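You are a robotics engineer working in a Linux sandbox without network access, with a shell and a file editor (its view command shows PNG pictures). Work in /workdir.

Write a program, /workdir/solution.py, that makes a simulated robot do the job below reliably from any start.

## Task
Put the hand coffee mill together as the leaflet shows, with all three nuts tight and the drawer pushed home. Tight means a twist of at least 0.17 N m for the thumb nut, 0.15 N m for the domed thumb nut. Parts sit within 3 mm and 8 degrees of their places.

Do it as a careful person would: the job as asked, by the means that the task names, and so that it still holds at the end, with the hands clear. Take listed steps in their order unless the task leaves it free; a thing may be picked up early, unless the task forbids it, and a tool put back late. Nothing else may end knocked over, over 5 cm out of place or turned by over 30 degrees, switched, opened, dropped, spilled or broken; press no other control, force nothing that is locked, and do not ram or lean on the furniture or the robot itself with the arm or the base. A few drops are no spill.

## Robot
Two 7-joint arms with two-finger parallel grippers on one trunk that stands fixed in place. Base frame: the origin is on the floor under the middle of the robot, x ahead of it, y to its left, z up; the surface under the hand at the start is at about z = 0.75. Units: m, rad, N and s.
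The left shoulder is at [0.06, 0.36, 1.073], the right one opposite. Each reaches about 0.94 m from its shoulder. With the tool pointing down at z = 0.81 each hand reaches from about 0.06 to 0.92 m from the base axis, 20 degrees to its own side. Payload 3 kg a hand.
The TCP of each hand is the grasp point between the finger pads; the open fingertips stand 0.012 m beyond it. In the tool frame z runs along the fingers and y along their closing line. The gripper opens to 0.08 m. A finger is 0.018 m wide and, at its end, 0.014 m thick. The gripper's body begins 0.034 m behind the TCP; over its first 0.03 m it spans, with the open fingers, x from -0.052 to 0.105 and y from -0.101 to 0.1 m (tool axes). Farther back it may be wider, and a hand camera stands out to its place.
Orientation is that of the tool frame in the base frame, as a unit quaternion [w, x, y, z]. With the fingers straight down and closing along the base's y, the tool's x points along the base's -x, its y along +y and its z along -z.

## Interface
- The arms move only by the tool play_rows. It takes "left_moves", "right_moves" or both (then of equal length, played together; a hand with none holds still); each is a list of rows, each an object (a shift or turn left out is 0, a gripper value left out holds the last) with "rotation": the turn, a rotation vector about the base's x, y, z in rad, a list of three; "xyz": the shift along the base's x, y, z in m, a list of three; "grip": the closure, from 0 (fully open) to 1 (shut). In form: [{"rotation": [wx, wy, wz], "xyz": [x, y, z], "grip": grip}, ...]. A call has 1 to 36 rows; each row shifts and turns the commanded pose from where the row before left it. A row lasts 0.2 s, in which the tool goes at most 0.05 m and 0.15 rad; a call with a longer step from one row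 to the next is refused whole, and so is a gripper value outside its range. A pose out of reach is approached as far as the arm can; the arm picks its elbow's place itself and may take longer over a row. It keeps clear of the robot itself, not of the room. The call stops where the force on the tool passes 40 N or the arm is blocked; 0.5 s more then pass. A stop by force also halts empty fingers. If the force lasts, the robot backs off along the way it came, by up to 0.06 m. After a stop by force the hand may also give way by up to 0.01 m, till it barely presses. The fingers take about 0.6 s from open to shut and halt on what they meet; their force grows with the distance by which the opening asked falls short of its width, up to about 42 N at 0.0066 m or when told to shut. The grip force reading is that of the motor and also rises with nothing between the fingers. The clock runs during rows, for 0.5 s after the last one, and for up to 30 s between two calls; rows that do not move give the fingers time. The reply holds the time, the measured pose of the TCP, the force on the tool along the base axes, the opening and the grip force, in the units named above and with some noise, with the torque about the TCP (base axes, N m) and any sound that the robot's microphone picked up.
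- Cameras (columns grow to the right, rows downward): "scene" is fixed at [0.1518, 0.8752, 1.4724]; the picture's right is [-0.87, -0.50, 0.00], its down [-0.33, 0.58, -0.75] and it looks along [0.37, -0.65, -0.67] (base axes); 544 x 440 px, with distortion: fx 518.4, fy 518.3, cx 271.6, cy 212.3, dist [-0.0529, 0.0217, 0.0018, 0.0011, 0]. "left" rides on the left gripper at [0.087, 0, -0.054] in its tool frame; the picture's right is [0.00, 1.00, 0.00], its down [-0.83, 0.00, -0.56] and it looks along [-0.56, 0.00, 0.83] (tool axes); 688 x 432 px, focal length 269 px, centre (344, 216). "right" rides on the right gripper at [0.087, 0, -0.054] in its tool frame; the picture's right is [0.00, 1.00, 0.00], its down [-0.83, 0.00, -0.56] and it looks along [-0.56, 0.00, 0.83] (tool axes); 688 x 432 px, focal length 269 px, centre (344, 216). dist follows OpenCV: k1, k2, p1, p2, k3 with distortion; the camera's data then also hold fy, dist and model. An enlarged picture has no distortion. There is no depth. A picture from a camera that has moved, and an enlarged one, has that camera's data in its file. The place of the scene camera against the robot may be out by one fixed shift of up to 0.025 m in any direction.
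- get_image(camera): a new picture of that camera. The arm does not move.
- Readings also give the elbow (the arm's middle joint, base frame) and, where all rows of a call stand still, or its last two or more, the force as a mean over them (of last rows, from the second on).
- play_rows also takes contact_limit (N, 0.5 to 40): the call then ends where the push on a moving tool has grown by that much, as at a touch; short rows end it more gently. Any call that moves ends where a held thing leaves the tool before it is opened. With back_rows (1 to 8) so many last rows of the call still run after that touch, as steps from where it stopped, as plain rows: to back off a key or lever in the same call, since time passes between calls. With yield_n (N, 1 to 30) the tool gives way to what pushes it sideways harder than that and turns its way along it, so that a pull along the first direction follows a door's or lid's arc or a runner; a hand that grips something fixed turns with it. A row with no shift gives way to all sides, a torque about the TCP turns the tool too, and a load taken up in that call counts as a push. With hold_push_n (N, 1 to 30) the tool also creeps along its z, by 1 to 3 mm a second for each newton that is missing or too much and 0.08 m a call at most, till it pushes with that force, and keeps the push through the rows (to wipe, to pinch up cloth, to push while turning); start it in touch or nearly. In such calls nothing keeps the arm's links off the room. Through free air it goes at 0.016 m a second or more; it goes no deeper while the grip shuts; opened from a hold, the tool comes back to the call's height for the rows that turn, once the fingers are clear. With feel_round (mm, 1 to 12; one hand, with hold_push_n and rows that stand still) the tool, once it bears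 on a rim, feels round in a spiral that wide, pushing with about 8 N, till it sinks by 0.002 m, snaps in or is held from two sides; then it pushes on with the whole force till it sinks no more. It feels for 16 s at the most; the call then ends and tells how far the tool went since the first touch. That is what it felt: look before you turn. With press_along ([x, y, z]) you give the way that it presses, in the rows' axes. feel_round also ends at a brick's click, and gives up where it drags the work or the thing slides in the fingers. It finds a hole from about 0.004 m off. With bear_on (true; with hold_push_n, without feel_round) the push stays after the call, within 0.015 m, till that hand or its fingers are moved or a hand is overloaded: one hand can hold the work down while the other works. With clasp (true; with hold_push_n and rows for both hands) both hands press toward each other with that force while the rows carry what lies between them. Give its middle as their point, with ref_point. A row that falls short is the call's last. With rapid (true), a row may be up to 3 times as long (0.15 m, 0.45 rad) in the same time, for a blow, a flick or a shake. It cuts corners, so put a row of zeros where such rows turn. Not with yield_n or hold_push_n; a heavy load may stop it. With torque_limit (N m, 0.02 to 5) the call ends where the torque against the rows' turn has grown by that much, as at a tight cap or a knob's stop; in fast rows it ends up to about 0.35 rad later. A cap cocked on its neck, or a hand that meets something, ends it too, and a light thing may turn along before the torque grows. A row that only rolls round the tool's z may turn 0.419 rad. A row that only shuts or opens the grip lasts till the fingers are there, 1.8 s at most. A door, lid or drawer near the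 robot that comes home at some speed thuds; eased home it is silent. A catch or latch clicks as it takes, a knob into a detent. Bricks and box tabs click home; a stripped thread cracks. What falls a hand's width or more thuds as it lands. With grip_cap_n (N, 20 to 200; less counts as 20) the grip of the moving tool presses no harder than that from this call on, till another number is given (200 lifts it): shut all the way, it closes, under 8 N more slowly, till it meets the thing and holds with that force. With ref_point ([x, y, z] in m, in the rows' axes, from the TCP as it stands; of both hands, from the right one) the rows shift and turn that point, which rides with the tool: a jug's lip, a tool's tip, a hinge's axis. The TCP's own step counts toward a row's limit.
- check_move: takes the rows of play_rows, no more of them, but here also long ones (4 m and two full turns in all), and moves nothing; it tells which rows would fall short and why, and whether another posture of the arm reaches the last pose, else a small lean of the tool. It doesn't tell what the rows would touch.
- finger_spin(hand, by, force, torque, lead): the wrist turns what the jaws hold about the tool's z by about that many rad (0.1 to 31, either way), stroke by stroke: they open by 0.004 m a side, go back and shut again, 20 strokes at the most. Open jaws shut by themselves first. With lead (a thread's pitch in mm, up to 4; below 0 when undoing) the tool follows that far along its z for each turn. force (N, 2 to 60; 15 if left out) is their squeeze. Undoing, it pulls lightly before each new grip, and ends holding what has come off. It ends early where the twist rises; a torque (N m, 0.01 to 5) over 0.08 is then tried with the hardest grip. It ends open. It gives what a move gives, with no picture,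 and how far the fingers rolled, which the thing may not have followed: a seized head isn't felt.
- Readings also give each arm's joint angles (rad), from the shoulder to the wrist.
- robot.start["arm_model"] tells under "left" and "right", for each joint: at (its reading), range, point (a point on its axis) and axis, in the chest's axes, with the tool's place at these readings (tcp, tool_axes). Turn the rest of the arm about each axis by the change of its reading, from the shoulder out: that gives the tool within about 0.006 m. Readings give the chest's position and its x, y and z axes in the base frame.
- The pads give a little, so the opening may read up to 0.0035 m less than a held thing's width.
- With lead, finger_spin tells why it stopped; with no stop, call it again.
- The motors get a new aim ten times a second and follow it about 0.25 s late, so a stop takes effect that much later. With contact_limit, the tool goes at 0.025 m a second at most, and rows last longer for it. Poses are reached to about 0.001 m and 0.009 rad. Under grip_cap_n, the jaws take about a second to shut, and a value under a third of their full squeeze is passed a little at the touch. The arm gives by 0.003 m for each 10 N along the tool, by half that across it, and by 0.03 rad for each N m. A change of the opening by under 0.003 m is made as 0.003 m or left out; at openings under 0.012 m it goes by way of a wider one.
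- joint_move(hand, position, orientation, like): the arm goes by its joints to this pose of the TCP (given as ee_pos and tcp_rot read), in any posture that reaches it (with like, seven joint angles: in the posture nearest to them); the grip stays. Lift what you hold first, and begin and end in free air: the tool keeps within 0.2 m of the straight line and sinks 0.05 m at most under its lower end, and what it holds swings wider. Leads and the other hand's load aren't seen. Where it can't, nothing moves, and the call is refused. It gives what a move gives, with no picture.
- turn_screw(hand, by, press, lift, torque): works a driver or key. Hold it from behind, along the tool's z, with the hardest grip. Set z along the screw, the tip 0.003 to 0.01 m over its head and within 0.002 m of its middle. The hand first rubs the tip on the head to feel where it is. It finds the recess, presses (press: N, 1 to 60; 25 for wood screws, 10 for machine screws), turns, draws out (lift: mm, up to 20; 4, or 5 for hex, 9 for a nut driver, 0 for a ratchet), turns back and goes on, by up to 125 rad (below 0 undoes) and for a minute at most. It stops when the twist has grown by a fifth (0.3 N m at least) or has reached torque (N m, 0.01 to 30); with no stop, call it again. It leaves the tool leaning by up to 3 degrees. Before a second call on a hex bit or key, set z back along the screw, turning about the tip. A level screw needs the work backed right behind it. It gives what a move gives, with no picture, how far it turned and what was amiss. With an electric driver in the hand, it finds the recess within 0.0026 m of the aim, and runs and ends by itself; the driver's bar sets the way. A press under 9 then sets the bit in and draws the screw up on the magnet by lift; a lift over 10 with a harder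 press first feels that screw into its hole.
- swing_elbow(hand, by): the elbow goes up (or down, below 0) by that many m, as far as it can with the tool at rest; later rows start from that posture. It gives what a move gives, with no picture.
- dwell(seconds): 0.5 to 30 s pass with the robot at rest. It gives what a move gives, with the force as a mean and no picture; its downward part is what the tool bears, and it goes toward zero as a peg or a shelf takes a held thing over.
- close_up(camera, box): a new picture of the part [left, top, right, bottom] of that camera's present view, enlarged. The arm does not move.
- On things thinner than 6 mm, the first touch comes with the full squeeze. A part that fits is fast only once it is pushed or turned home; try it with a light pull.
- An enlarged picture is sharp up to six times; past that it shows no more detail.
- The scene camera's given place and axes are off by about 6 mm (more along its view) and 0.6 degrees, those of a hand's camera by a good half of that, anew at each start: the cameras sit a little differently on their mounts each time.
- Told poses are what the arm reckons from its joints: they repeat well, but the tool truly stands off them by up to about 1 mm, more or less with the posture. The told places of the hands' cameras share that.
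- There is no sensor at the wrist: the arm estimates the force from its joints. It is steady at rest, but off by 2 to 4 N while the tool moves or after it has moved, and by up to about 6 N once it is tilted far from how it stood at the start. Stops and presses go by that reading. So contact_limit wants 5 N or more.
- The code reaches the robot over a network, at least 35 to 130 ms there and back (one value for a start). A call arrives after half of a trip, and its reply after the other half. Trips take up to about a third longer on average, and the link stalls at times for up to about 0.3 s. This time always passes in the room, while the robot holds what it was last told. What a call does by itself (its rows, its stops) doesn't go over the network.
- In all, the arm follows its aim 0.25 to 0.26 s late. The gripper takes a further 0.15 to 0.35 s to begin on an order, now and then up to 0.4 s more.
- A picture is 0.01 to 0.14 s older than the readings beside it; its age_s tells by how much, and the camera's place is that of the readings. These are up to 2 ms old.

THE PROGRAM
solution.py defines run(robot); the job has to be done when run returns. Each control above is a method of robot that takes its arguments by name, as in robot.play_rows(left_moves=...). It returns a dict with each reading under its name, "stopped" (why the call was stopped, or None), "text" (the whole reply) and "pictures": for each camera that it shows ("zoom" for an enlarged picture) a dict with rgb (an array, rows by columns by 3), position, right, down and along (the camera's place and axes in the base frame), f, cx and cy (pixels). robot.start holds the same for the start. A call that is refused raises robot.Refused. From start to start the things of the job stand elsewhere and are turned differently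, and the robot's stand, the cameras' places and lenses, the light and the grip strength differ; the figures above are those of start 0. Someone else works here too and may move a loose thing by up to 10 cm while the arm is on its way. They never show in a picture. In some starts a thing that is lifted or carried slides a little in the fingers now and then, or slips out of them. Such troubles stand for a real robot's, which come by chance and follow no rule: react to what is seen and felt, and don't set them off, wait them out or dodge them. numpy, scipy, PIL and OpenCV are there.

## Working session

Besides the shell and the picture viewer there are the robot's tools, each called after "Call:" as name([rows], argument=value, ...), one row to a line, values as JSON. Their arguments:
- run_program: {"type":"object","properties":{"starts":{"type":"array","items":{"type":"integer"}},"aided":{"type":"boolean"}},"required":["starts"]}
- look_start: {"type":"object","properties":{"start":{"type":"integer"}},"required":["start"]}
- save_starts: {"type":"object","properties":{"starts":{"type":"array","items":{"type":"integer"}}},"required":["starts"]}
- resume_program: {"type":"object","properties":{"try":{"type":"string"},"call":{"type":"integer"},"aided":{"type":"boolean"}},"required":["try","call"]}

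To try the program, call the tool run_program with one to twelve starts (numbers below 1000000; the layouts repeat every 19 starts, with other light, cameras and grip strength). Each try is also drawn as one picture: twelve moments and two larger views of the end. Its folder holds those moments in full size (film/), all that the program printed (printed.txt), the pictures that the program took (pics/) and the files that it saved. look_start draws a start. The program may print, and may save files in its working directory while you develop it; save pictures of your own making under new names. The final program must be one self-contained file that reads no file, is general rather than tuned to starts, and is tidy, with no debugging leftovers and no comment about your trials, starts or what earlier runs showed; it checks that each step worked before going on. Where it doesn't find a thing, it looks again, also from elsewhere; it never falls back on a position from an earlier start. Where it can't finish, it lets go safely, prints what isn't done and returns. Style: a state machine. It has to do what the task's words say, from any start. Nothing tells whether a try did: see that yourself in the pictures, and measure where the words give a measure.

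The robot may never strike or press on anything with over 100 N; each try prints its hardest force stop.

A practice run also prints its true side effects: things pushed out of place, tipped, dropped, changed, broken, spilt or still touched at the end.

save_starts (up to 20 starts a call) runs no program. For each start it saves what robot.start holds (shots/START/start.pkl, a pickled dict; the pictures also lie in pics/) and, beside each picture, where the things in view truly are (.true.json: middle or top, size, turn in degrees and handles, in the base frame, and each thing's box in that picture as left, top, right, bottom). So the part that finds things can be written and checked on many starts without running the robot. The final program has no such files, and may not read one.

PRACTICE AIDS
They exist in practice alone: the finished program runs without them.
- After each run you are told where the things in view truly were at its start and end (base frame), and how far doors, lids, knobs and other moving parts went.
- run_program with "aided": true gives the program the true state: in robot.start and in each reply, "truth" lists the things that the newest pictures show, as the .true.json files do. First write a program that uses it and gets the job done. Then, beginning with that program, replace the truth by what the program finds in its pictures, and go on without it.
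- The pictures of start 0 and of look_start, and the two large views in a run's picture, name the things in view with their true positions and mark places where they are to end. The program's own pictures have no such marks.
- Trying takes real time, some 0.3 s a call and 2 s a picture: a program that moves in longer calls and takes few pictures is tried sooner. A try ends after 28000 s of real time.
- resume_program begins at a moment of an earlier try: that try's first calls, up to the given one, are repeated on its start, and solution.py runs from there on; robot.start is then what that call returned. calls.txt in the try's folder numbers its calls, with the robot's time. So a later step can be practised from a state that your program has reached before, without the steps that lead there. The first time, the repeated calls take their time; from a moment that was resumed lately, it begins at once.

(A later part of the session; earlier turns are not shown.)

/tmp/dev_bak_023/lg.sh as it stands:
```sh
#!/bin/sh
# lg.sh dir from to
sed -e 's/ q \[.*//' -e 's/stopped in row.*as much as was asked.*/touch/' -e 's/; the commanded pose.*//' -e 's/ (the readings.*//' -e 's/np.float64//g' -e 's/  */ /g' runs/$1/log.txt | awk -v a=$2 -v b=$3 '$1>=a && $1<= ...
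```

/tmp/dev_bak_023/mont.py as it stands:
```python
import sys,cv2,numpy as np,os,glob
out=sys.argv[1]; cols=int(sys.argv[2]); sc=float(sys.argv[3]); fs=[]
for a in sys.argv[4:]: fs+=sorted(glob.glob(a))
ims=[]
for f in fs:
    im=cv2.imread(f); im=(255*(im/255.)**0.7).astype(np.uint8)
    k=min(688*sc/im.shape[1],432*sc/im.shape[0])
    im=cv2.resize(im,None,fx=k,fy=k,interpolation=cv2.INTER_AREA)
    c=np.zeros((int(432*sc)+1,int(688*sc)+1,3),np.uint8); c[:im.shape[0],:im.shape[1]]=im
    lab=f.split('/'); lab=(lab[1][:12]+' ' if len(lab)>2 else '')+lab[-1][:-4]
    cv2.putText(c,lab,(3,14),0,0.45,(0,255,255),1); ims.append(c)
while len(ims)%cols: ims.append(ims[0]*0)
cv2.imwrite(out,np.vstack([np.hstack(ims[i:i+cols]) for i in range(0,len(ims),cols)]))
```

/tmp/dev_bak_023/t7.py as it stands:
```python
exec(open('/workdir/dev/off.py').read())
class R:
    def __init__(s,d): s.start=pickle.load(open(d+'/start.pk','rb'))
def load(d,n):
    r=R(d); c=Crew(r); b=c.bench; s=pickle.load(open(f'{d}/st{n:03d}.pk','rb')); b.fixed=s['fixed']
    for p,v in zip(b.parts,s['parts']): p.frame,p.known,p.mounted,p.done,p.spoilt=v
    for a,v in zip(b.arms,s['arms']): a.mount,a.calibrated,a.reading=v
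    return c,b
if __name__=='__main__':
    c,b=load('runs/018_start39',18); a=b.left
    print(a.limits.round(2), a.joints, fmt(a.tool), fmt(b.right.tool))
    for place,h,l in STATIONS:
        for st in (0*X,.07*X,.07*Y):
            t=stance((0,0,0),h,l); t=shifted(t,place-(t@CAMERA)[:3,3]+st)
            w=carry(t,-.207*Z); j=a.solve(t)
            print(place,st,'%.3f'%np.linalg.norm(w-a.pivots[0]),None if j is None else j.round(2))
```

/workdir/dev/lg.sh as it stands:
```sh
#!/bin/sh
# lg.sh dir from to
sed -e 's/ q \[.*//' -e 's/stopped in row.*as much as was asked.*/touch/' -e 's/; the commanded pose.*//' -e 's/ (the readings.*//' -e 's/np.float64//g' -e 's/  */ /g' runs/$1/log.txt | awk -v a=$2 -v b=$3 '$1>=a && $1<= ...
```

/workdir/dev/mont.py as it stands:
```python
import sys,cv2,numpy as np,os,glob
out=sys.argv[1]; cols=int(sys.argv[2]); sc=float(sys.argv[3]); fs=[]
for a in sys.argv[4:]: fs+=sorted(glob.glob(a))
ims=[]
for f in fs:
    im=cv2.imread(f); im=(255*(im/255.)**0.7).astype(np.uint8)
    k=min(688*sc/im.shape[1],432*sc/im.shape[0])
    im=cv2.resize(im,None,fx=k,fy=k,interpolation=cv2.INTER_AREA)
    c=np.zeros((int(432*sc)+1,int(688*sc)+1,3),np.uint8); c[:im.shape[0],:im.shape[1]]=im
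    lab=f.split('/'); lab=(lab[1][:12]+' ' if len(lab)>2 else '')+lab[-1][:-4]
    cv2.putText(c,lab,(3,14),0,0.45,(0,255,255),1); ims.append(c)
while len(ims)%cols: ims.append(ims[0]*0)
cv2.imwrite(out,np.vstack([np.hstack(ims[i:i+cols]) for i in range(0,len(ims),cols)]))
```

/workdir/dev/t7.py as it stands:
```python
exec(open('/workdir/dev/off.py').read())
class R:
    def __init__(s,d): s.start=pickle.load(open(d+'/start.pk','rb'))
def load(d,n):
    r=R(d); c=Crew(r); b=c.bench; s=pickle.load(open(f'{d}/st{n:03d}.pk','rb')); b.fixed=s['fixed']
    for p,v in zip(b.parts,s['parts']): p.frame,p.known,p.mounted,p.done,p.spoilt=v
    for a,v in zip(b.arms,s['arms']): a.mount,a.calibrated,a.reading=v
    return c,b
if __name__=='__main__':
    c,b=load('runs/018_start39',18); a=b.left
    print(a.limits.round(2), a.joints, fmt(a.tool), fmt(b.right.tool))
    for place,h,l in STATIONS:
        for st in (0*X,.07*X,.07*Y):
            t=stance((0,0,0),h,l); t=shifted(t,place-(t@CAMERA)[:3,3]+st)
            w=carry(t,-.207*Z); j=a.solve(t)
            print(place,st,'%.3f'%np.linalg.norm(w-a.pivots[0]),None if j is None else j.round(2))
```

```bash
cd /workdir; awk '/PLAN ring/{f=1} f' runs/031_start88/log.txt | grep -v "call \|grip" | cut -c1-230 | head -60
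```

```text
 257.9 c144 PLAN ring burr
 257.9 c144 FIND ring burr
 274.6 c150    spot ring burr 0.30 [279.9 25.2 769.5] y0.6 t59.2 | 0.20 [512.0 -8.9 770.0] y113.0 t61.5 | 0.20 [279.8 144.9 769.7] y0.3 t59.1 tint [[-0.03, 0.02], [-0.03, 0.02]]
 274.6 c150    spot ring burr 0.24 [648.2 270.3 860.9] y143.0 t92.7 | 0.21 [629.0 244.7 860.4] y-35.9 t87.1 | 0.11 [588.5 318.7 889.8] y-117.8 t121.3 tint [[0.24, -0.07], [0.31, -0.15]]
 290.2 c154    spot ring burr 0.04 [228.2 -1.5 768.8] y140.7 t62.9 | 0.04 [228.2 2.7 768.9] y-135.3 t61.8 | 0.03 [265.4 2.9 767.8] y27.6 t60.8 tint [[-0.06, 0.08], [0.05, -0.11]]
 290.2 c154    make_out d019 ring burr met 0.10 [279.9 25.2 769.5] y0.6 t59.2 -> [262.6 34.9 771.6] y82.3 t70.9
 311.6 c158    spot ring burr 0.06 [675.8 254.4 856.5] y-175.2 t66.2 | 0.06 [634.9 283.4 835.5] y97.4 t8.8 | 0.04 [663.8 245.8 858.5] y81.8 t67.1 tint [[0.25, -0.01], [0.09, 0.15]]
 311.6 c158    make_out d020 ring burr met 0.24 [648.2 270.3 860.9] y143.0 t92.7 -> [650.2 266.0 867.8] y128.7 t88.6
 336.5 c163    spot ring burr 0.20 [592.8 18.3 771.8] y112.6 t63.5 | 0.11 [592.1 18.2 772.9] y65.5 t64.3 | 0.10 [574.3 -3.8 787.4] y14.0 t115.8 tint [[-0.12, 0.08], [-0.04, 0.11]]
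 336.5 c163    make_out d021 ring burr met 0.30 [512.0 -8.9 770.0] y113.0 t61.5 -> [592.1 18.5 771.9] y77.7 t63.2
 371.8 c175    spot ring burr 0.25 [247.5 -203.5 769.9] y45.4 t61.5 | 0.20 [248.4 -203.8 769.3] y1.8 t59.1 | 0.19 [222.1 -194.2 785.3] y-52.1 t121.2 tint [[-0.04, 0.08], [0.07, -0.02]]
 371.8 c175    spot ring burr 0.07 [596.5 273.1 862.5] y98.1 t67.1 | 0.05 [648.6 267.4 865.4] y-51.4 t168.9 | 0.05 [726.9 330.6 856.1] y-46.4 t83.2 tint [[0.12, 0.15], [0.35, -0.14]]
 410.0 c181    spot ring burr 0.07 [212.3 -218.2 781.6] y56.0 t116.0 | 0.06 [241.2 -201.3 769.4] y14.4 t64.9 | 0.05 [241.5 -202.2 769.2] y45.9 t65.2 tint [[-0.05, 0.06], [0.09, -0.16]]
 410.0 c181    make_out d022 ring burr met 0.17 [247.5 -203.5 769.9] y45.4 t61.5 -> [213.2 -217.6 781.1] y-59.4 t113.3
 426.4 c182    track [ 1.1   0.34  0.26  2.01 -0.12  0.8   0.84] real [ 1.02  0.34  0.32  2.04 -0.15  0.78  0.44]
 426.4 c182    travel: the left arm fell short from [245.0 -187.8 880.0] y55.5 t180.0 h-2.17 [0.79, 0.4, 0.46, 2.11, -0.28, 0.68, -0.74] to [190.2 -227.4 929.1] y145.9 t180.0 h-0.60 now [203.5 -216.4 921.0] y123.3 t179.9
 427.2 c183    travel: the left arm fell short from [203.5 -216.4 921.0] y123.3 t179.9 h-0.99 [1.02, 0.34, 0.32, 2.04, -0.15, 0.78, 0.44] to [205.1 -212.7 929.1] y123.4 t180.0 h-0.99 now [203.6 -216.3 920.7] y123.2 t180.0
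 428.0 c184    track [ 1.17  0.26  0.27  1.96 -0.09  0.93  1.29] real [ 1.02  0.34  0.32  2.04 -0.15  0.78  0.44]
 428.0 c184    travel: the left arm fell short from [203.6 -216.3 920.7] y123.2 t180.0 h-0.99 [1.02, 0.34, 0.32, 2.04, -0.15, 0.78, 0.44] to [143.5 -238.7 986.9] y168.4 t180.0 h-0.20 now [203.6 -216.3 920.8] y123.2 t179.9
 428.8 c185    track [ 0.75  0.23  0.44  2.02 -0.12  0.91 -0.94] real [ 1.02  0.34  0.32  2.04 -0.15  0.78  0.44]
 428.8 c185    travel: the left arm fell short from [203.6 -216.3 920.8] y123.2 t179.9 h-0.99 [1.02, 0.34, 0.32, 2.04, -0.15, 0.78, 0.44] to [288.8 -182.0 986.9] y54.2 t180.0 h-2.20 now [203.6 -216.3 920.8] y123.2 t179.9
 429.6 c186    track [ 0.82  0.15  0.4   2.12 -0.08  0.88 -0.53] real [ 1.02  0.34  0.32  2.04 -0.15  0.78  0.44]
 429.6 c186    travel: the left arm fell short from [203.6 -216.3 920.8] y123.2 t179.9 h-0.99 [1.02, 0.34, 0.32, 2.04, -0.15, 0.78, 0.44] to [255.8 -167.0 986.9] y76.7 t180.0 h-1.80 now [203.6 -216.3 920.8] y123.2 t179.9
 431.4 c188    spot ring burr 0.21 [265.6 -236.8 773.4] y90.0 t96.7 | 0.19 [265.8 -248.8 773.3] y90.2 t96.7 | 0.08 [233.6 -237.3 773.7] y87.9 t85.6 tint [[-0.07, 0.05]]
 431.4 c188    make_out d023 ring burr met 0.52 [248.1 -257.1 769.7] y45.4 t61.5 -> [265.7 -242.2 773.4] y86.5 t96.7
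 431.4 c188 PLAN ring burr
 431.4 c188   move left crank at [605.4 148.5 749.5] y-174.0 t0.1 h3.0>3.0 lean -0.00>0.00 to [423.5 -95.5 750.0] y-174.0 t0.0 cpu 0.3
 431.4 c188 GRASP ring burr
 442.7 c190    fit d024 sight crank met 0.64 d [1.4 1.  0.9] [ 0.  -0.   0.1] rel [57.4 -106.7 0.5] y-127.6 t0.0
 445.2 c192    feel short -0.2 F [2.6, -0.8, 2.2] side [ 0.4  0.3 -0.2]
 449.9 c198    fit d025 sight crank met 0.65 d [ 0.4 -0.   0.4] [ 0.5 -0.1 -0.6] rel [57.4 -106.2 20.1] y-128.2 t0.5
 449.9 c198 CARRY ring burr
 453.3 c199 SET_DOWN ring burr
 453.3 c200    fit d026 sight crank met 0.66 d [ 0.2  0.1 -0.1] [ 0.3 -0.   0. ] [423.5 -94.4 764.6] y-173.8 t0.0
 457.0 c204    feel short 1.2 F [0.5, -0.1, 4.2] side [0.  0.1 1.2]
 459.6 c207    fit d027 sight crank met 0.67 d [-0.1 -0.4  0.5] [-0. -0.  0.] [424.0 -95.8 750.5] y-174.3 t0.0
 459.6 c207 PLAN ring burr
 459.6 c207   move left crank at [424.0 -95.8 750.5] y-174.3 t0.0 h-3.0>-3.0 lean -0.00>-0.00 to [543.6 124.4 750.0] y-174.3 t0.0 cpu 0.3
 459.6 c207 GRASP ring burr
 461.7 c209    fit d028 sight crank met 0.75 d [-0.4  0.3  0.1] [ 0.  0. -0.] [423.6 -95.5 750.6] y-174.3 t0.0
 464.2 c211    feel short 0.1 F [0.5, 0.5, 0.4] side [ 0.7 -0.5  0.2]
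 468.8 c217    fit d029 sight crank met 0.79 d [0.3 1.3 0.9] [-0.3  0.6  0.8] [422.9 -94.0 771.6] y-173.4 t0.8
 468.8 c217 CARRY ring burr
 471.8 c218 SET_DOWN ring burr
 471.8 c219    fit d030 sight crank met 0.84 d [-0.7 -0.  -0.5] [-0.2 -0.1  0.1] rel [32.0 -169.7 13.8] y-127.4 t0.5
 475.8 c223    feel short 1.3 F [2.5, -2.2, 0.3] side [ 0.5 -0.2  1.3]
 478.2 c226    fit d031 sight crank met 0.77 d [-0.1  0.1  0.5] [-0.   0.1 -0. ] rel [32.6 -169.3 0.5] y-128.0 t0.1
 478.2 c226 PLAN ring burr
 478.2 c226   SETBACK no hand can get at it
 478.2 c226 RECOVER ring burr
 478.2 c226 PLAN ring burr
 478.2 c226 FIND ring burr
 488.4 c229    track [ 0.87 -0.01  0.5   2.33 -0.88  0.57 -1.6 ] real [ 0.97  0.15  0.49  2.07 -0.72  1.12 -1.1 ]
 488.4 c229    travel: the left arm fell short from [257.5 -162.6 1024.6] y142.1 t154.2 h-0.66 [0.88, 0.33, 0.29, 1.73, 0.12, 1.49, 0.48] to [202.7 -183.8 1016.6] y-30.0 t145.6 h2.62 now [216.4 -178.3 1018.7] y11.8 t147.6
 489.2 c230    track [ 0.92 -0.13  0.45  2.47 -0.83  0.53 -1.61] real [ 0.97  0.15  0.49  2.07 -0.71  1.12 -1.1 ]
 489.2 c230    travel: the left arm fell short from [216.4 -178.3 1018.7] y11.8 t147.6 h-2.93 [0.97, 0.15, 0.49, 2.07, -0.72, 1.12, -1.1] to [190.6 -145.7 1016.6] y-30.0 t145.6 h2.62 now [216.3 -178.3 1018.6] y11.9 t147.6
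 490.0 c231    track [ 0.95 -0.26  0.42  2.6  -0.77  0.5  -1.64] real [ 0.97  0.15  0.49  2.07 -0.71  1.12 -1.1 ]
 490.0 c231    travel: the left arm fell short from [216.3 -178.3 1018.6] y11.9 t147.6 h-2.93 [0.97, 0.15, 0.49, 2.07, -0.71, 1.12, -1.1] to [178.6 -107.5 1016.6] y-30.0 t145.6 h2.62 now [216.3 -178.3 1018.6] y11.9 t147.6
 490.0 c231    spot ring burr 0.13 [85.8 -445.0 773.3] y-114.1 t89.9 | 0.09 [203.7 -219.8 773.3] y-91.2 t90.0 | 0.09 [265.3 -254.8 773.3] y91.7 t90.1 tint [[-0.09, 0.19]]
 490.0 c231    spot ring burr  tint 
```

View /workdir/runs/031_start88/film.png

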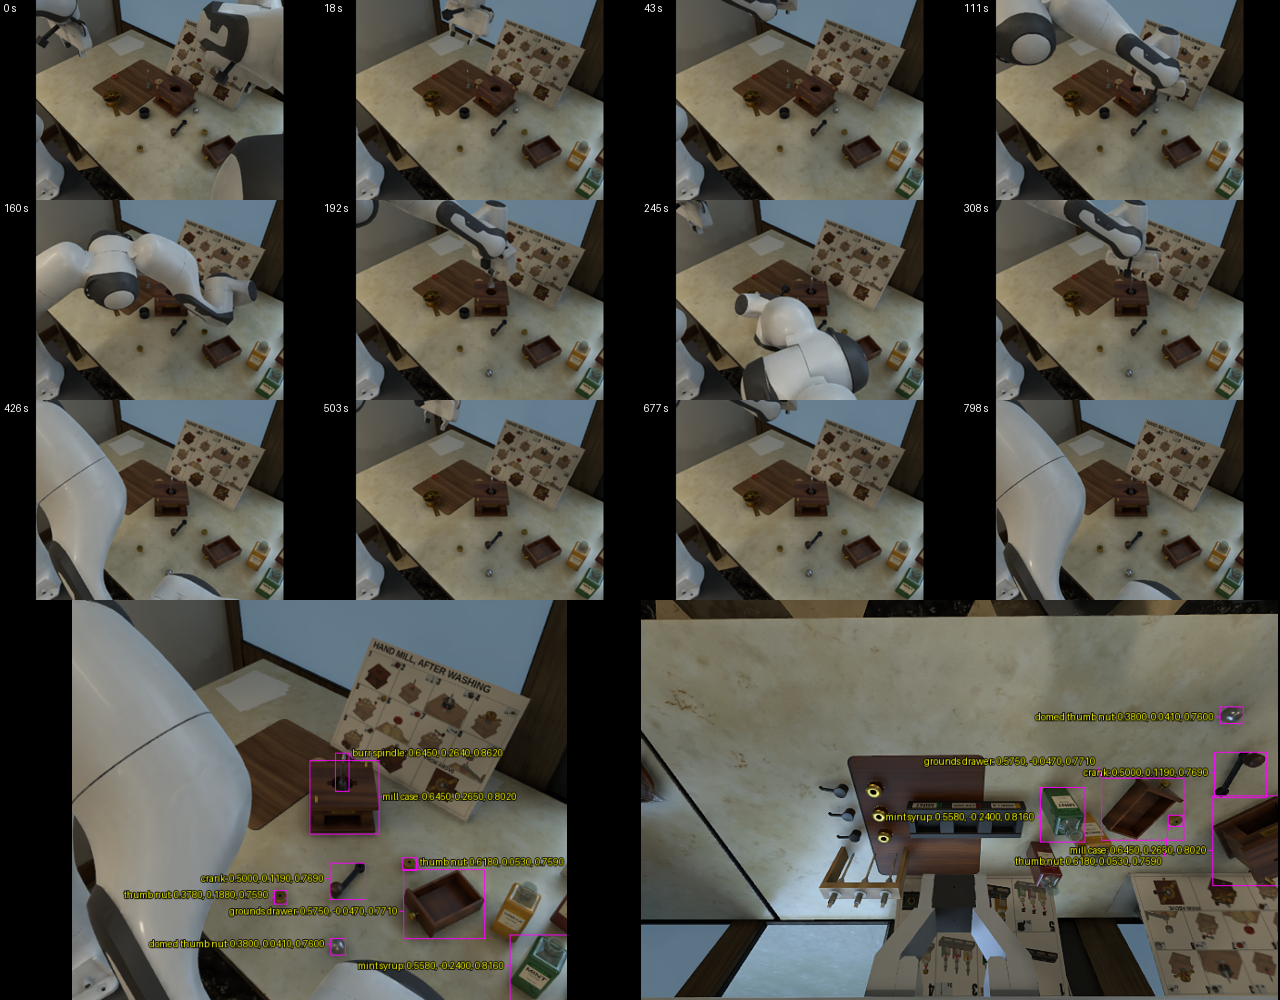

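```bash
cd /workdir; sh dev/lg.sh runs/031_start88 195 258 200; grep -n "" runs/031_start88/calls.txt | sed -n '128,140p' | cut -c1-420; ls runs/031_start88/film; cat dev/t22.py
```

```text
128:128 227.7 s swing_elbow
129:129 227.8 s close_up
130:130 231.6 s play_rows
131:131 235.0 s joint_move
132:132 238.4 s play_rows
133:133 238.5 s close_up
134:134 239.8 s play_rows
135:135 241.2 s play_rows
136:136 242.0 s play_rows
137:137 242.8 s play_rows
138:138 243.6 s play_rows
139:139 245.2 s play_rows
140:140 246.2 s play_rows
00_0s.png
01_18s.png
02_43s.png
03_111s.png
04_160s.png
05_192s.png
06_245s.png
07_308s.png
08_426s.png
09_503s.png
10_677s.png
11_798s.png
__name__='x'
exec(open('/workdir/dev/t7.py').read())
import json,glob,re
def picture(d,n):
    C=[int(l.split()[0]) for l in open(d+'/calls.txt') if l.split()[-1] in('close_up','get_image')]; P=sorted(glob.glob(d+'/pics/*.png'),key=lambda f:int(f.split('/')[-1].split('_')[0]))[3:]
    f=P[C.index(n)]; p=json.load(open(f[:-3]+'json')); p['rgb']=cv2.imread(f)[:,:,::-1]; return p
def view(d,n,a,opening=SPAN):
    v=View(picture(d,n),a.mount); v.screens=[(boxes_shape([*finger_boxes(opening),BODY[0]]),v.told@inverse(CAMERA))]; return v
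def shots(d,a,b): return [int(l.split()[0]) for l in open(d+'/calls.txt') if l.split()[-1] in('close_up','get_image') and a<=int(l.split()[0])<=b]
def overlay(v,shape,F,name):
    im=(255*(v.rgb[:,:,::-1]/255.)**0.7).astype(np.uint8).copy(); t=Trace(v,shape,inverse(v.camera)@F,0.6*MM)
    if len(t.points):
        m=t.likeness(np.zeros(len(t.points)),0.2*MM)[0].max(1)
        for (u,w),k in zip(t.pixels,m): cv2.circle(im,(int(u*16),int(w*16)),10,(0,255,0) if k>0.4 else (0,0,255),-1,cv2.LINE_AA,4)
    cv2.imwrite(name,im)sed: can't read runs/runs/031_start88/log.txt: No such file or directory
```

```bash
cd /workdir; sh dev/lg.sh 031_start88 195 258 200; ls runs/031_start88/d01[2-9]*
```

```text
 196.5 c106 feel short -0.2 F [0.7, 0.1, -0.5] side [ 0.6 -0.1 -0.1]
 196.5 c107 fit d013 sight spindle met 0.74 d [-0.2 0.4 0.8] [ 0.2 0.5 -0. ] rel [-0.4 0.4 71.7] y29.8 t0.9
 196.5 c108 fit d014 sight_case case met 0.80 d [-0.2 0.1 0.2] [-0.1 -0. 0. ] [645.6 265.3 750.6] y-46.0 t0.1
 200.9 c112 feel short 1.5 F [2.1, -0.2, 1.1] side [ 0.4 -0. 1.5]
 202.4 c113 grip 19.0
 204.4 c115 CHECK spindle
 204.4 c116 fit d015 sight_case case met 0.76 d [-0.1 -0.2 -0.1] [-0. -0. -0.] [645.5 265.1 750.4] y-46.1 t0.1
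 204.4 c117 fit d016 sight spindle met 0.72 d [ 0.8 -0.5 1.3] [-0.2 0.7 -0. ] rel [0.9 0.2 55.8] y30.3 t0.7
 204.4 c117 PLAN spindle
 204.4 c117 move right ring burr at [516.3 306.5 749.6] y50.0 t0.1 h-3.1>-1.6 lean 0.80>0.80 fit cpu 0.8
 204.4 c117 GRASP ring burr
 221.1 c122 call swing_elbow 1.4s None 
 225.3 c125 call swing_elbow 1.5s None 
 227.7 c128 call swing_elbow 1.2s None 
 227.7 c129 calib right [ 2.48 -2.45 -9.25] [-0.0001 0.0029 -0.0004] met 0.68 [644.4 264.7 749.9] y-46.4 t0.0
 235.0 c131 call joint_move 3.4s None 
 238.4 c133 fit d017 sight ring met 0.73 d [-0.2 -0.1 0.3] [ 0. 0. -0.5] rel [-118.7 -64.1 -0.1] y95.9 t0.1
 241.2 c135 feel short -0.6 F [-1.2, -0.7, 1.0] side [ 0.2 -0.5 -0.6]
 245.2 c139 grip 45.2
 246.2 c141 fit d018 sight ring met 0.77 d [ 0.5 -0.6 0.3] [ 0.5 0.5 -0. ] rel [-118.2 -64.5 19.4] y95.9 t0.8
 246.2 c141 CARRY ring burr
 256.8 c143 call joint_move 5.5s None 
 257.9 c144 call play_rows 1.1s stopped in row 3 (right hand): the held thing left the tool
 257.9 c144 travel: the part slipped out of the fingers from [515.3 306.1 806.0] y4.5 t134.1 h-3.06 [1.08, 1.06, -0.04, 1.23, -1.12, 0.69, -1.31] to [644.7 264.0 965.0] y89.6 t133.6 h-1.59 now [442.4 
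 257.9 c144 SETBACK the part slipped out of the fingers
 257.9 c144 RECOVER ring burr
 257.9 c144 PLAN ring burr
 257.9 c144 FIND ring burr
runs/031_start88/d012_case0.jpg
runs/031_start88/d013_spindle0.jpg
runs/031_start88/d014_case0.jpg
runs/031_start88/d015_case0.jpg
runs/031_start88/d016_spindle0.jpg
runs/031_start88/d017_ring0.jpg
runs/031_start88/d018_ring0.jpg
runs/031_start88/d019_ex0.jpg
runs/031_start88/d019_ex1.jpg
```

```bash
cd /workdir; grep -v "call \|grip\|fit d.*sight_case\|feel short -\?[01]\.\|square d\|RECOVER\|SEAT\|CHECK\|fit d.*thumb\|fit d.* \(first\|second\)" runs/031_start89/log.txt | cut -c1-210 | head -150
```

```text
   0.0 c0 SURVEY case
  45.4 c38    spot case 0.21 [666.5 210.7 751.3] y91.4 t0.0 | 0.17 [658.3 210.3 751.1] y91.2 t0.1 | 0.10 [700.4 211.6 751.2] y91.8 t0.1 tint [[0.17, 0.05], [0.32, -0.06]]
  45.4 c38    calib left [0.36 1.96 1.66] [-0.0023 -0.0006 -0.007 ] met 0.61 [662.6 210.3 750.0] y91.8 t0.0
  45.4 c38    orient [662.6 210.3 750.0] y-88.2 t0.0 tops [0.61, 0.53] fronts [23, -28, -28, -77]
  74.5 c46    calib left [-0.47  3.14  1.09] [ 0.0002  0.0011 -0.0066] met 0.66 [662.4 210.4 750.2] y-88.3 t0.1
  74.5 c46    orient [662.4 210.4 750.2] y-88.3 t0.1 tops [0.66, 0.57] fronts [57, -11, 17, -59]
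  74.5 c46    spot drawer 0.35 [474.8 11.3 750.5] y-78.0 t0.1 | 0.17 [580.0 33.6 750.8] y101.8 t0.0 | 0.05 [495.8 473.5 750.9] y-178.6 t0.1 tint [[0.11, -0.11], [0.35, -0.2]]
  74.5 c46    spot hopper 0.28 [593.9 471.6 751.6] y91.0 t0.1 | 0.03 [558.9 540.3 750.3] y100.3 t0.0 | 0.02 [579.0 452.9 750.8] y104.4 t0.0 tint [[0.36, -1.22], [0.23, -0.82]]
  74.5 c46    spot crank 0.45 [723.0 -10.8 749.8] y79.1 t0.1 | 0.14 [825.5 202.1 749.3] y-89.2 t0.0 | 0.13 [827.0 425.2 747.4] y92.6 t0.0 tint [[-0.09, 0.27], [0.0, 0.11]]
  74.5 c46    spot ring burr 0.29 [489.5 224.0 750.5] y159.6 t0.1 | 0.22 [489.5 224.0 750.5] y49.2 t0.1 | 0.06 [723.2 407.3 747.9] y153.0 t0.0 tint [[-0.05, 0.15], [-0.02, 0.09]]
  74.5 c46    spot spindle 0.08 [733.7 74.8 749.4] y-0.0 t0.0 | 0.08 [587.8 221.9 749.6] y0.0 t0.0 | 0.07 [987.4 -281.2 750.0] y0.0 t0.0 tint [[-0.06, 0.11], [-0.01, 0.03]]
  74.5 c46    spot collar 0.46 [538.5 297.3 750.6] y0.0 t0.0 | 0.01 [844.0 413.3 750.0] y-0.0 t0.0 | 0.00 [946.8 322.8 749.4] y0.0 t0.0 tint [[0.61, -0.09], [0.51, -0.09]]
  74.5 c46    spot first thumb nut 0.48 [544.0 113.1 750.2] y0.0 t0.0 | 0.43 [541.2 349.9 751.1] y0.0 t0.0 | 0.10 [852.6 128.8 751.1] y-0.0 t0.0 tint [[0.16, -0.34], [0.14, -0.37]]
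  74.5 c46    spot second thumb nut 0.43 [541.2 349.9 751.1] y0.0 t0.0 | 0.10 [852.6 128.8 751.1] y-0.0 t0.0 | 0.06 [718.9 399.9 748.6] y-0.0 t0.0 tint [[0.16, -0.5], [0.18, -0.74]]
  74.5 c46    spot domed nut 0.27 [822.4 -80.8 751.0] y-0.0 t0.0 | 0.17 [720.0 -7.8 749.0] y-0.0 t0.0 | 0.14 [812.7 -77.4 751.0] y-0.0 t0.0 tint [[-0.05, 0.18], [-0.06, 0.12]]
  74.5 c46    spot bottle 0.34 [558.9 -242.5 745.4] y4.1 t0.0 | 0.31 [718.7 -248.3 745.2] y-4.9 t0.1 | 0.27 [560.1 -249.4 745.3] y4.0 t0.1 | 0.27 [628.3 -166.8 745.9] y6.0 t0.1 | 0.27 [628.3 -166.7 745.9] y5.9 
  74.5 c46    spot spindle 0.08 [733.7 74.9 749.3] y-0.0 t0.0 | 0.08 [587.8 221.9 749.6] y0.0 t0.0 | 0.07 [987.4 -281.2 750.0] y0.0 t0.0 tint [[-0.05, 0.11], [-0.01, 0.03]]
  74.5 c46 PLAN case
  74.5 c46 PLAN case
  74.5 c46 FIND spindle
 131.9 c60    spot spindle 0.14 [823.2 501.5 766.7] y-89.9 t97.7 | 0.11 [832.1 368.0 767.2] y-178.1 t97.6 | 0.10 [579.7 116.3 768.6] y85.9 t97.7 tint [[-0.0, 0.01], [0.04, 0.01]]
 131.9 c60    spot spindle 0.14 [622.7 295.7 866.9] y-90.1 t94.4 | 0.12 [618.4 295.2 888.2] y-90.4 t94.5 | 0.09 [742.3 299.5 866.5] y-86.1 t93.5 tint [[0.26, 0.06], [0.3, -0.01]]
 156.6 c65    spot spindle 0.18 [817.6 378.6 767.1] y86.1 t99.6 | 0.15 [805.0 572.5 768.3] y-85.4 t97.2 | 0.15 [933.4 525.9 770.1] y-155.3 t101.9 tint [[0.03, -0.01], [0.02, 0.01]]
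 156.6 c65    make_out d000 spindle met 0.32 [823.2 501.5 766.7] y-89.9 t97.7 -> [816.6 501.1 763.8] y-169.8 t93.9
 165.7 c69    spot spindle 0.07 [566.7 296.2 865.5] y3.5 t95.7 | 0.05 [702.9 278.2 867.4] y171.6 t98.4 | 0.02 [639.2 278.0 965.4] y-180.0 t177.7 tint [[0.29, -0.22], [0.3, -0.15]]
 165.7 c69    make_out d001 spindle met 0.30 [622.7 295.7 866.9] y-90.1 t94.4 -> [567.8 299.3 860.4] y84.5 t91.7
 165.7 c69   SETBACK the spindle is nowhere to be seen
 165.7 c69 PLAN spindle
 165.7 c69 FIND spindle
 189.4 c81    spot spindle 0.15 [819.9 500.8 766.2] y-87.3 t97.8 | 0.15 [821.5 232.2 768.3] y88.2 t97.6 | 0.12 [577.3 115.9 767.9] y84.0 t97.7 tint [[0.01, 0.02], [0.01, 0.03]]
 189.4 c81    spot spindle 0.17 [578.6 117.8 852.7] y3.1 t96.7 | 0.16 [583.5 113.7 868.2] y3.5 t97.6 | 0.11 [735.2 332.3 871.0] y-86.5 t93.4 tint [[-0.06, 0.13], [-0.03, 0.05]]
 210.8 c85    spot spindle 0.11 [578.8 113.2 850.8] y11.0 t101.5 | 0.11 [592.2 146.8 851.7] y-3.6 t101.7 | 0.10 [727.5 127.0 854.0] y179.3 t102.9 tint [[0.16, 0.03], [-0.04, 0.04]]
 210.8 c85    make_out d002 spindle met 0.23 [578.6 117.8 852.7] y3.1 t96.7 -> [732.3 154.7 840.5] y-173.4 t104.0
 220.6 c89    spot spindle 0.07 [813.1 362.9 766.5] y-84.1 t97.4 | 0.07 [810.7 285.0 869.2] y-179.9 t175.9 | 0.03 [826.9 398.6 768.8] y-92.0 t95.6 tint [[0.04, -0.0], [0.04, -0.01]]
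 220.6 c89    make_out d003 spindle met 0.29 [821.5 232.2 768.3] y88.2 t97.6 -> [817.8 278.9 870.5] y179.5 t178.8
 229.4 c93    spot spindle 0.12 [691.4 122.4 869.5] y-179.9 t99.5 | 0.06 [694.1 179.1 871.0] y-78.9 t99.3 | 0.05 [609.5 107.4 866.4] y85.2 t93.2 tint [[0.15, 0.05], [-0.04, 0.04]]
 229.4 c93    make_out d004 spindle met 0.28 [583.5 113.7 868.2] y3.5 t97.6 -> [692.2 124.7 855.6] y76.2 t85.8
 229.4 c93   SETBACK the spindle is nowhere to be seen
 229.4 c93 PLAN spindle
 229.4 c93 FIND spindle
 256.3 c107    spot spindle 0.34 [677.4 533.4 750.9] y-0.0 t0.0 | 0.15 [822.9 501.3 766.7] y-89.6 t97.7 | 0.15 [821.1 402.3 768.6] y-88.1 t97.6 tint [[0.16, 0.03], [0.18, -0.13]]
 256.3 c107    spot spindle 0.09 [610.2 286.5 895.6] y-85.9 t100.6 | 0.09 [618.6 290.5 870.3] y-86.2 t98.5 | 0.09 [635.7 291.8 855.3] y-91.5 t92.6 tint [[0.19, 0.12], [0.34, -0.01]]
 278.8 c111    make_out d005 spindle met 0.66 [677.4 533.4 750.9] y-0.0 t0.0 -> [677.0 533.8 749.8] y0.0 t0.2
 278.8 c111 PLAN spindle
 278.8 c111   move left spindle at [677.0 533.8 749.8] y0.0 t0.2 h-2.6>-3.1 lean -0.00>0.00 fit cpu 0.5
 278.8 c111 GRASP spindle
 283.3 c113    fit d006 sight spindle met 0.58 d [0.8 0.  0.7] [ 0.  -0.  -0.1] [677.9 533.9 750.4] y-0.1 t0.2
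 283.3 c113    fit d007 sight spindle met 0.59 d [1.1 0.2 1.4] [-0.1  0.1  0.1] [678.1 534.0 751.2] y0.1 t0.3
 290.6 c121    fit d008 sight spindle met 0.63 d [-0.4 -0.3 -0.8] [-0.4  0.1  0. ] [677.4 533.5 770.7] y0.1 t0.6
 290.6 c121 CARRY spindle
 294.4 c123    fit d009 sight spindle met 0.73 d [-0.   0.4 -0.1] [ 0.1 -0.3  0. ] rel [0.4 -0.2 109.7] y60.3 t0.1
 299.4 c129    fit d011 sight spindle met 0.70 d [-0.5  0.1  1. ] [-0.   0.7 -0. ] rel [0.3 -0.6 72.1] y59.8 t0.7
 307.2 c139    fit d014 sight spindle met 0.69 d [0.4 0.4 0.4] [-0.   0.2  0. ] rel [-0.4 0.5 54.9] y59.8 t0.2
 307.2 c139 PLAN spindle
 307.2 c139   move left ring burr at [489.5 224.0 750.5] y159.6 t0.1 h0.4>-0.6 lean 0.00>0.00 to [480.0 200.0 750.0] y99.6 t0.0 cpu 3.0
 307.2 c139 GRASP ring burr
 316.7 c141    fit d015 sight ring met 0.73 d [-0.2  0.1  0.2] [ 0.   0.  -0.1] rel [-19.1 -172.7 0.3] y-112.2 t0.1
 324.7 c149    fit d016 sight ring met 0.81 d [-0.5  0.7  0.6] [-0.2 -0.1 -0.3] rel [-19.3 -173.0 20.6] y-112.5 t0.4
 324.7 c149 CARRY ring burr
 327.4 c150 SET_DOWN ring burr
 327.4 c151    fit d017 sight ring met 0.84 d [-0.4  0.5 -0.2] [0.  0.  0.4] rel [3.8 -183.3 14.0] y-171.4 t0.2
 334.1 c158    fit d018 sight ring met 0.78 d [ 0.3 -0.3  0.5] [ 0.  0. -0.] rel [4.9 -182.8 0.1] y-171.9 t0.1
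 334.1 c158 PLAN ring burr
 334.1 c158   move right ring burr at [480.0 199.8 750.5] y99.8 t0.0 h-3.0>-3.1 lean 0.80>0.80 fit cpu 0.4
 334.1 c158 GRASP ring burr
 371.4 c171    calib right [ 2.01  0.55 -7.1 ] [ 0.0029 -0.0064 -0.0033] met 0.72 [662.7 209.1 750.2] y-88.4 t0.0
 376.2 c174    fit d019 sight ring met 0.73 d [-0.3 -1.  -0.1] [ 0.   0.  -0.3] rel [5.0 -183.2 0.2] y-172.1 t0.0
 384.4 c181   SETBACK the fingers did not close on the ring burr as they should
 385.5 c182 PLAN ring burr
 385.5 c182 FIND ring burr
 403.5 c188    spot ring burr 0.39 [435.6 137.5 749.1] y102.2 t0.0 | 0.30 [435.4 137.2 780.3] y-77.5 t179.9 | 0.24 [674.2 320.5 770.2] y-131.3 t61.5 tint [[-0.04, 0.17], [-0.07, 0.12]]
 403.5 c188    spot ring burr 0.30 [640.2 274.2 870.3] y-32.5 t70.7 | 0.30 [656.4 279.3 858.4] y-137.2 t67.5 | 0.29 [612.7 273.7 869.2] y-137.5 t70.3 tint [[0.02, 0.01], [0.02, -0.03]]
 419.6 c192    make_out d020 ring burr met 0.74 [435.6 137.5 749.1] y102.2 t0.0 -> [435.9 137.8 750.5] y102.2 t0.1
 419.6 c192 PLAN ring burr
 419.6 c192   move left ring burr at [435.9 137.8 750.5] y102.2 t0.1 h1.3>-2.1 lean 0.80>0.80 fit cpu 0.6
 419.6 c192 GRASP ring burr
 427.1 c194    fit d021 sight ring met 0.63 d [ 0.2  0.5 -0.5] [-0.  -0.  -0.2] [436.1 138.3 750.0] y102.0 t0.1
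 435.0 c202    fit d022 sight ring met 0.62 d [-0.  -0.1  0.7] [-0.5 -0.1  0. ] [435.7 137.7 769.9] y101.9 t0.4
 435.0 c202    fit d023 sight ring met 0.61 d [1.1 3.8 0.6] [ 5.3 -1.7  0. ] [435.4 137.4 770.1] y101.9 t1.3
 435.0 c202    fit d024 sight ring met 0.51 d [-0.5 -1.2  0.3] [-0.4  0.2 -0.5] [436.6 140.8 769.7] y101.6 t6.4
 435.0 c202    fit d025 sight ring met 0.32 d [ 0.7  2.5 -1.9] [ 2.1 -0.2  1.5] [433.4 130.9 768.7] y104.2 t13.4
 435.0 c202    fit d026 sight ring met 0.38 d [-1.7 -3.4  0. ] [-1.9  2.  -0.8] [437.1 143.8 770.4] y101.5 t13.1
 435.0 c202    fit d027 sight ring met 0.51 d [0.9 3.  0.6] [ 6.  -1.9 -0.6] [436.6 140.8 769.8] y101.5 t6.3
 435.0 c202    fit d028 sight ring met 0.62 d [1.3 4.  0.4] [ 5.9 -2.1  0. ] [435.6 137.6 769.9] y101.9 t0.6
 435.0 c202    fit d029 sight ring met 0.51 d [-0.5 -1.2  0.4] [-0.5  0.2 -0.6] [436.6 140.8 769.8] y101.5 t6.4
 435.0 c202    fit d030 sight ring met 0.62 d [ 2.9  9.1 -0.7] [13.9 -4.6  0. ] [435.5 137.5 770.0] y101.9 t0.8
 435.0 c202    fit d031 sight ring met 0.51 d [-2.2 -6.4 -0.7] [-8.5  2.9 -0.5] [436.6 140.9 769.7] y101.6 t6.5
 435.0 c202 CARRY ring burr
 444.5 c204    fit d032 sight ring met 0.71 d [ 0.5  0.5 -0.4] [-0.2  0.5 -0.1] rel [-0.3 1.7 178.2] y-0.0 t0.8
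 452.0 c211    fit d035 sight ring met 0.78 d [0.2 0.3 0.4] [ 0.3 -0.4  0. ] rel [-0.7 -0.6 92.3] y-0.2 t0.9
 460.5 c221    fit d038 sight ring met 0.77 d [-0.5  0.3 -0.2] [-0.3 -0.5  0.3] rel [-0.3 -0.5 66.5] y0.5 t0.5
 460.5 c221 PLAN ring burr
 460.5 c221   move left hopper at [593.9 471.6 751.6] y91.0 t0.1 h-2.6>-1.8 lean 0.00>0.00 fit cpu 2.4
 460.5 c221 GRASP hopper
 466.9 c223    fit d039 sight hopper met 0.65 d [ 0.  -0.6 -0.8] [ 0.1 -0.  -0.1] [593.9 470.9 750.8] y90.9 t0.1
 473.9 c231    fit d040 sight hopper met 0.67 d [-0.4  0.5  0.1] [ 0.2 -0.   0.3] [593.2 471.2 770.3] y91.0 t0.1
 473.9 c231 CARRY hopper
 478.1 c233    fit d041 sight hopper met 0.67 d [ 0.7 -0.4 -0.4] [-0.1 -0.1  0.3] rel [0.6 -0.2 178.0] y-134.9 t0.0
 483.1 c240    fit d044 sight hopper met 0.68 d [0.1 0.4 0.7] [ 0.   0.  -0.4] rel [-0.3 0.1 147.6] y-135.4 t0.1
 488.3 c247    fit d047 sight hopper met 0.66 d [-0.2 -0.2 -0.6] [ 0.   0.  -0.1] rel [-0.8 0.9 106.9] y-135.1 t0.5
 492.7 c252    feel short 9.2 F [1.0, -0.5, -0.9] side [-0.  -0.1  9.3]
 510.3 c253    wriggle short -0.3 F [-3.5, -0.2, 7.5] side [-1.4  0.8 -0.3]
 514.8 c258    fit d050 sight hopper met 0.67 d [0.2 0.7 1.2] [ 0.3  0.2 -2. ] rel [-0.7 0.2 86.8] y-135.1 t0.3
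 514.8 c258 PLAN hopper
 514.8 c258   move left first thumb nut at [544.0 113.1 750.2] y0.0 t0.0 h-1.6>-1.8 lean 0.30>0.30 fit cpu 1.2
 514.8 c258 GRASP first thumb nut
 526.3 c268 CARRY first thumb nut
 537.2 c280 PLAN first thumb nut
 537.2 c280 TIGHTEN first thumb nut
 719.0 c346 PLAN first thumb nut
 719.0 c346   move left second thumb nut at [541.2 349.9 751.1] y0.0 t0.0 h-1.3>-1.5 lean -0.00>0.00 fit cpu 0.3
 719.0 c346 GRASP second thumb nut
 730.3 c356 CARRY second thumb nut
 739.4 c368 PLAN second thumb nut
 739.4 c368 TIGHTEN second thumb nut
 962.5 c470   SETBACK the second thumb nut does not go home
 963.7 c471 PLAN second thumb nut
 963.7 c471 TIGHTEN second thumb nut
1021.8 c497 PLAN second thumb nut
1021.8 c497   move left collar at [538.5 297.3 750.6] y0.0 t0.0 h1.8>0.2 lean 0.55>0.55 fit cpu 1.6
1021.8 c497 GRASP collar
1028.2 c499    fit d115 sight collar met 0.74 d [-0.6 -0.2 -0. ] [0. 0. 0.] rel [-77.2 -118.7 -0.4] y91.3 t0.1
1035.8 c507    fit d116 sight collar met 0.72 d [0.  0.9 0.6] [0.1 0.1 0. ] rel [-78.3 -119.0 19.7] y91.3 t0.1
1035.8 c507 CARRY collar
1040.6 c509    fit d117 sight collar met 0.69 d [-0.7  0.8  0.3] [-0.2  1.4  0. ] rel [0.6 -0.7 175.5] y-0.3 t1.5
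1045.7 c515    feel short 2.3 F [0.3, -2.1, 5.7] side [0.4 0.3 2.3]
1048.9 c520    fit d121 sight collar met 0.74 d [ 0.5 -0.1  0.1] [-0.3  0.5 -0. ] rel [0.1 0.5 142.5] y-0.5 t0.5
1048.9 c520 PLAN collar
1048.9 c520 MEASURE crank
1050.8 c523 PLAN crank
1050.8 c523   move left crank at [723.0 -10.8 749.8] y79.1 t0.1 h1.4>1.3 lean 0.30>0.30 fit cpu 0.2
1050.8 c523 GRASP crank
1054.8 c525    fit d124 sight crank met 0.72 d [ 0.2 -0.2  0.8] [ 0.  -0.   0.2] [723.2 -11.1 750.6] y79.3 t0.1
1059.6 c530    fit d125 sight crank met 0.66 d [-0.5 -0.2 -1.2] [-7.1  1.1 -0.6] [722.6 -11.4 768.8] y78.7 t7.1
1059.6 c530 CARRY crank
1063.5 c532    fit d126 sight crank met 0.23 d [-0.9 -1.3  0.1] [ 0.5 -0.1 -0.2] rel [0.5 -1.1 183.5] y163.8 t0.6
1063.5 c532    fit d127 sight crank met 0.23 d [-1.1 -1.3 -2.1] [ 0.7 -0.3 -0.7] rel [2.5 -1.8 181.2] y163.3 t6.1
1063.5 c532    fit d128 sight crank met 0.19 d [ 0.1 -0.7  0.6] [ 0.1 -0.1 -1.3] rel [-1.9 0.5 184.3] y162.6 t7.1
1063.5 c532    fit d129 sight crank met 0.24 d [-1.3 -2.4 -0.3] [ 0.7 -0.1 -0.6] rel [5.8 -2.6 183.2] y163.4 t14.7
1063.5 c532    fit d130 sight crank met 0.24 d [-0.1 -1.7  0.5] [ 0.7 -0.7 -0.5] rel [-3.2 0.9 184.9] y163.5 t16.4
1063.5 c532    fit d131 sight crank met 0.23 d [ 0.4 -3.8  3.7] [ 2.2 -3.3 -0.8] rel [3.0 0.3 187.1] y163.2 t3.9
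1063.5 c532    fit d132 sight crank met 0.25 d [-0.7 -4.6  4.3] [ 1.3 -0.2  1.6] rel [5.8 -1.3 187.7] y165.6 t5.6
1063.5 c532    fit d133 sight crank met 0.30 d [-0.4 -7.   7.4] [ 1.6 -2.9 -1.6] rel [4.4 0.1 191.1] y162.6 t9.6
1063.5 c532    fit d134 sight crank met 0.26 d [-1.2 -5.4  5.6] [ 3.3 -0.4  3.8] rel [8.9 -2.5 189.1] y167.9 t12.1
1063.5 c532    fit d135 sight crank met 0.27 d [-0.6 -6.6  4.8] [-0.9 -0.1 -1.5] rel [1.7 0.5 189.2] y162.5 t14.6
1063.5 c532   SETBACK the crank does not sit in the fingers as it should
1065.0 c533 CARRY crank
1068.4 c534 SET_DOWN crank
1068.4 c535    fit d136 sight crank met 0.13 d [0.4 0.3 0. ] [ 0. -0. -0.] [406.5 218.4 764.3] y72.3 t0.1
1068.4 c535    fit d137 sight crank met 0.12 d [ 0.3 -0.7  0.1] [ 0.5 -0.4 -0.1] [405.8 215.5 764.2] y72.2 t6.3
```

```bash
cd /workdir; sh dev/lg.sh 031_start89 1068 1300 220 | grep -v "fit d\|call \|RECOVER" | head -30; cd runs/031_start89; python3 ../../dev/mont.py /tmp/m.png 3 0.7 d124_crank0.jpg d125_crank0.jpg d126_crank0.jpg d136_crank0.jpg $(ls d1[4-9]*_ex0.jpg | head -1) $(ls d1[4-9]*_ex1.jpg | head -1)
```

```text
1068.4 c534 SET_DOWN crank
1070.8 c536 feel short 2.0 F [1.5, -0.9, 1.5] side [1.3 0. 2. ]
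1071.8 c537 grip 29.6
1073.0 c539 PLAN crank
1073.0 c539 FIND crank
1076.2 c541 spot crank 0.29 [404.6 207.7 750.0] y-84.0 t0.0 | 0.24 [404.7 208.7 762.3] y-83.3 t163.0 | 0.11 [466.9 513.8 760.4] y-90.7 t90.0 tint [[0.02, 0.08]]
1076.2 c541 spot crank 0.20 [595.2 282.5 847.1] y0.2 t82.1 | 0.16 [581.9 280.8 860.2] y0.1 t81.9 | 0.11 [558.9 294.6 848.8] y1.5 t95.6 tint [[0.06, -0.05]]
1087.3 c545 spot crank 0.50 [404.8 209.1 763.4] y-82.5 t161.4 | 0.13 [406.1 209.0 750.2] y-82.4 t8.0 | 0.13 [408.6 210.0 757.2] y-70.7 t70.5 tint [[0.17, 0.11], [-0.01, 0.17]]
1087.3 c545 make_out d148 crank met 0.65 [404.6 207.7 750.0] y-84.0 t0.0 -> [404.8 209.0 763.4] y-82.5 t161.4
1087.3 c545 PLAN crank
1087.3 c545 MEASURE crank
1091.8 c548 square d150 [0.67, 0.67, 0.52, 0.66] True [0.5 0.2 154.9] y164.6 t0.0
1091.8 c548 PLAN crank
1091.8 c548 move left drawer at [474.8 11.3 750.5] y-78.0 t0.1 h-2.9>-2.9 lean 0.00>-0.00 to [336.3 -109.3 750.0] y-78.0 t0.1 cpu 5.4
1091.8 c548 GRASP crank
1103.4 c552 feel short -1.0 F [-0.1, 0.2, 0.7] side [ 0.1 0.7 -1. ]
1107.2 c556 grip 4.7
1108.2 c558 CARRY crank
1110.6 c559 SET_DOWN crank
1114.3 c564 feel short 1.6 F [2.0, -2.4, 0.6] side [-0.2 -0.4 1.6]
1116.3 c565 grip 13.7
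1117.6 c567 PLAN crank
1117.6 c567 SETBACK no hand can get at it
1117.6 c567 PLAN crank
1117.6 c567 FIND crank
1129.0 c569 spot crank 0.28 [404.9 208.1 750.3] y-83.2 t0.0 | 0.18 [416.5 115.9 762.2] y97.3 t163.0 | 0.17 [408.3 210.3 763.5] y-82.5 t135.6 tint [[0.05, 0.02]]
1129.0 c569 spot crank 0.20 [564.4 139.1 887.4] y0.8 t92.7 | 0.18 [527.8 141.8 887.4] y-1.3 t91.7 | 0.18 [521.2 142.2 887.0] y-1.7 t90.5 tint [[0.07, 0.05]]
1138.5 c573 spot crank 0.49 [404.8 209.0 763.0] y-82.6 t161.5 | 0.14 [405.7 209.6 752.0] y-82.3 t7.3 | 0.14 [405.7 208.7 761.8] y-69.1 t73.8 tint [[0.17, 0.14], [-0.02, 0.17]]
1138.5 c573 make_out d155 crank met 0.64 [404.9 208.1 750.3] y-83.2 t0.0 -> [404.8 209.0 763.0] y-82.6 t161.5
1138.5 c573 PLAN crank
```

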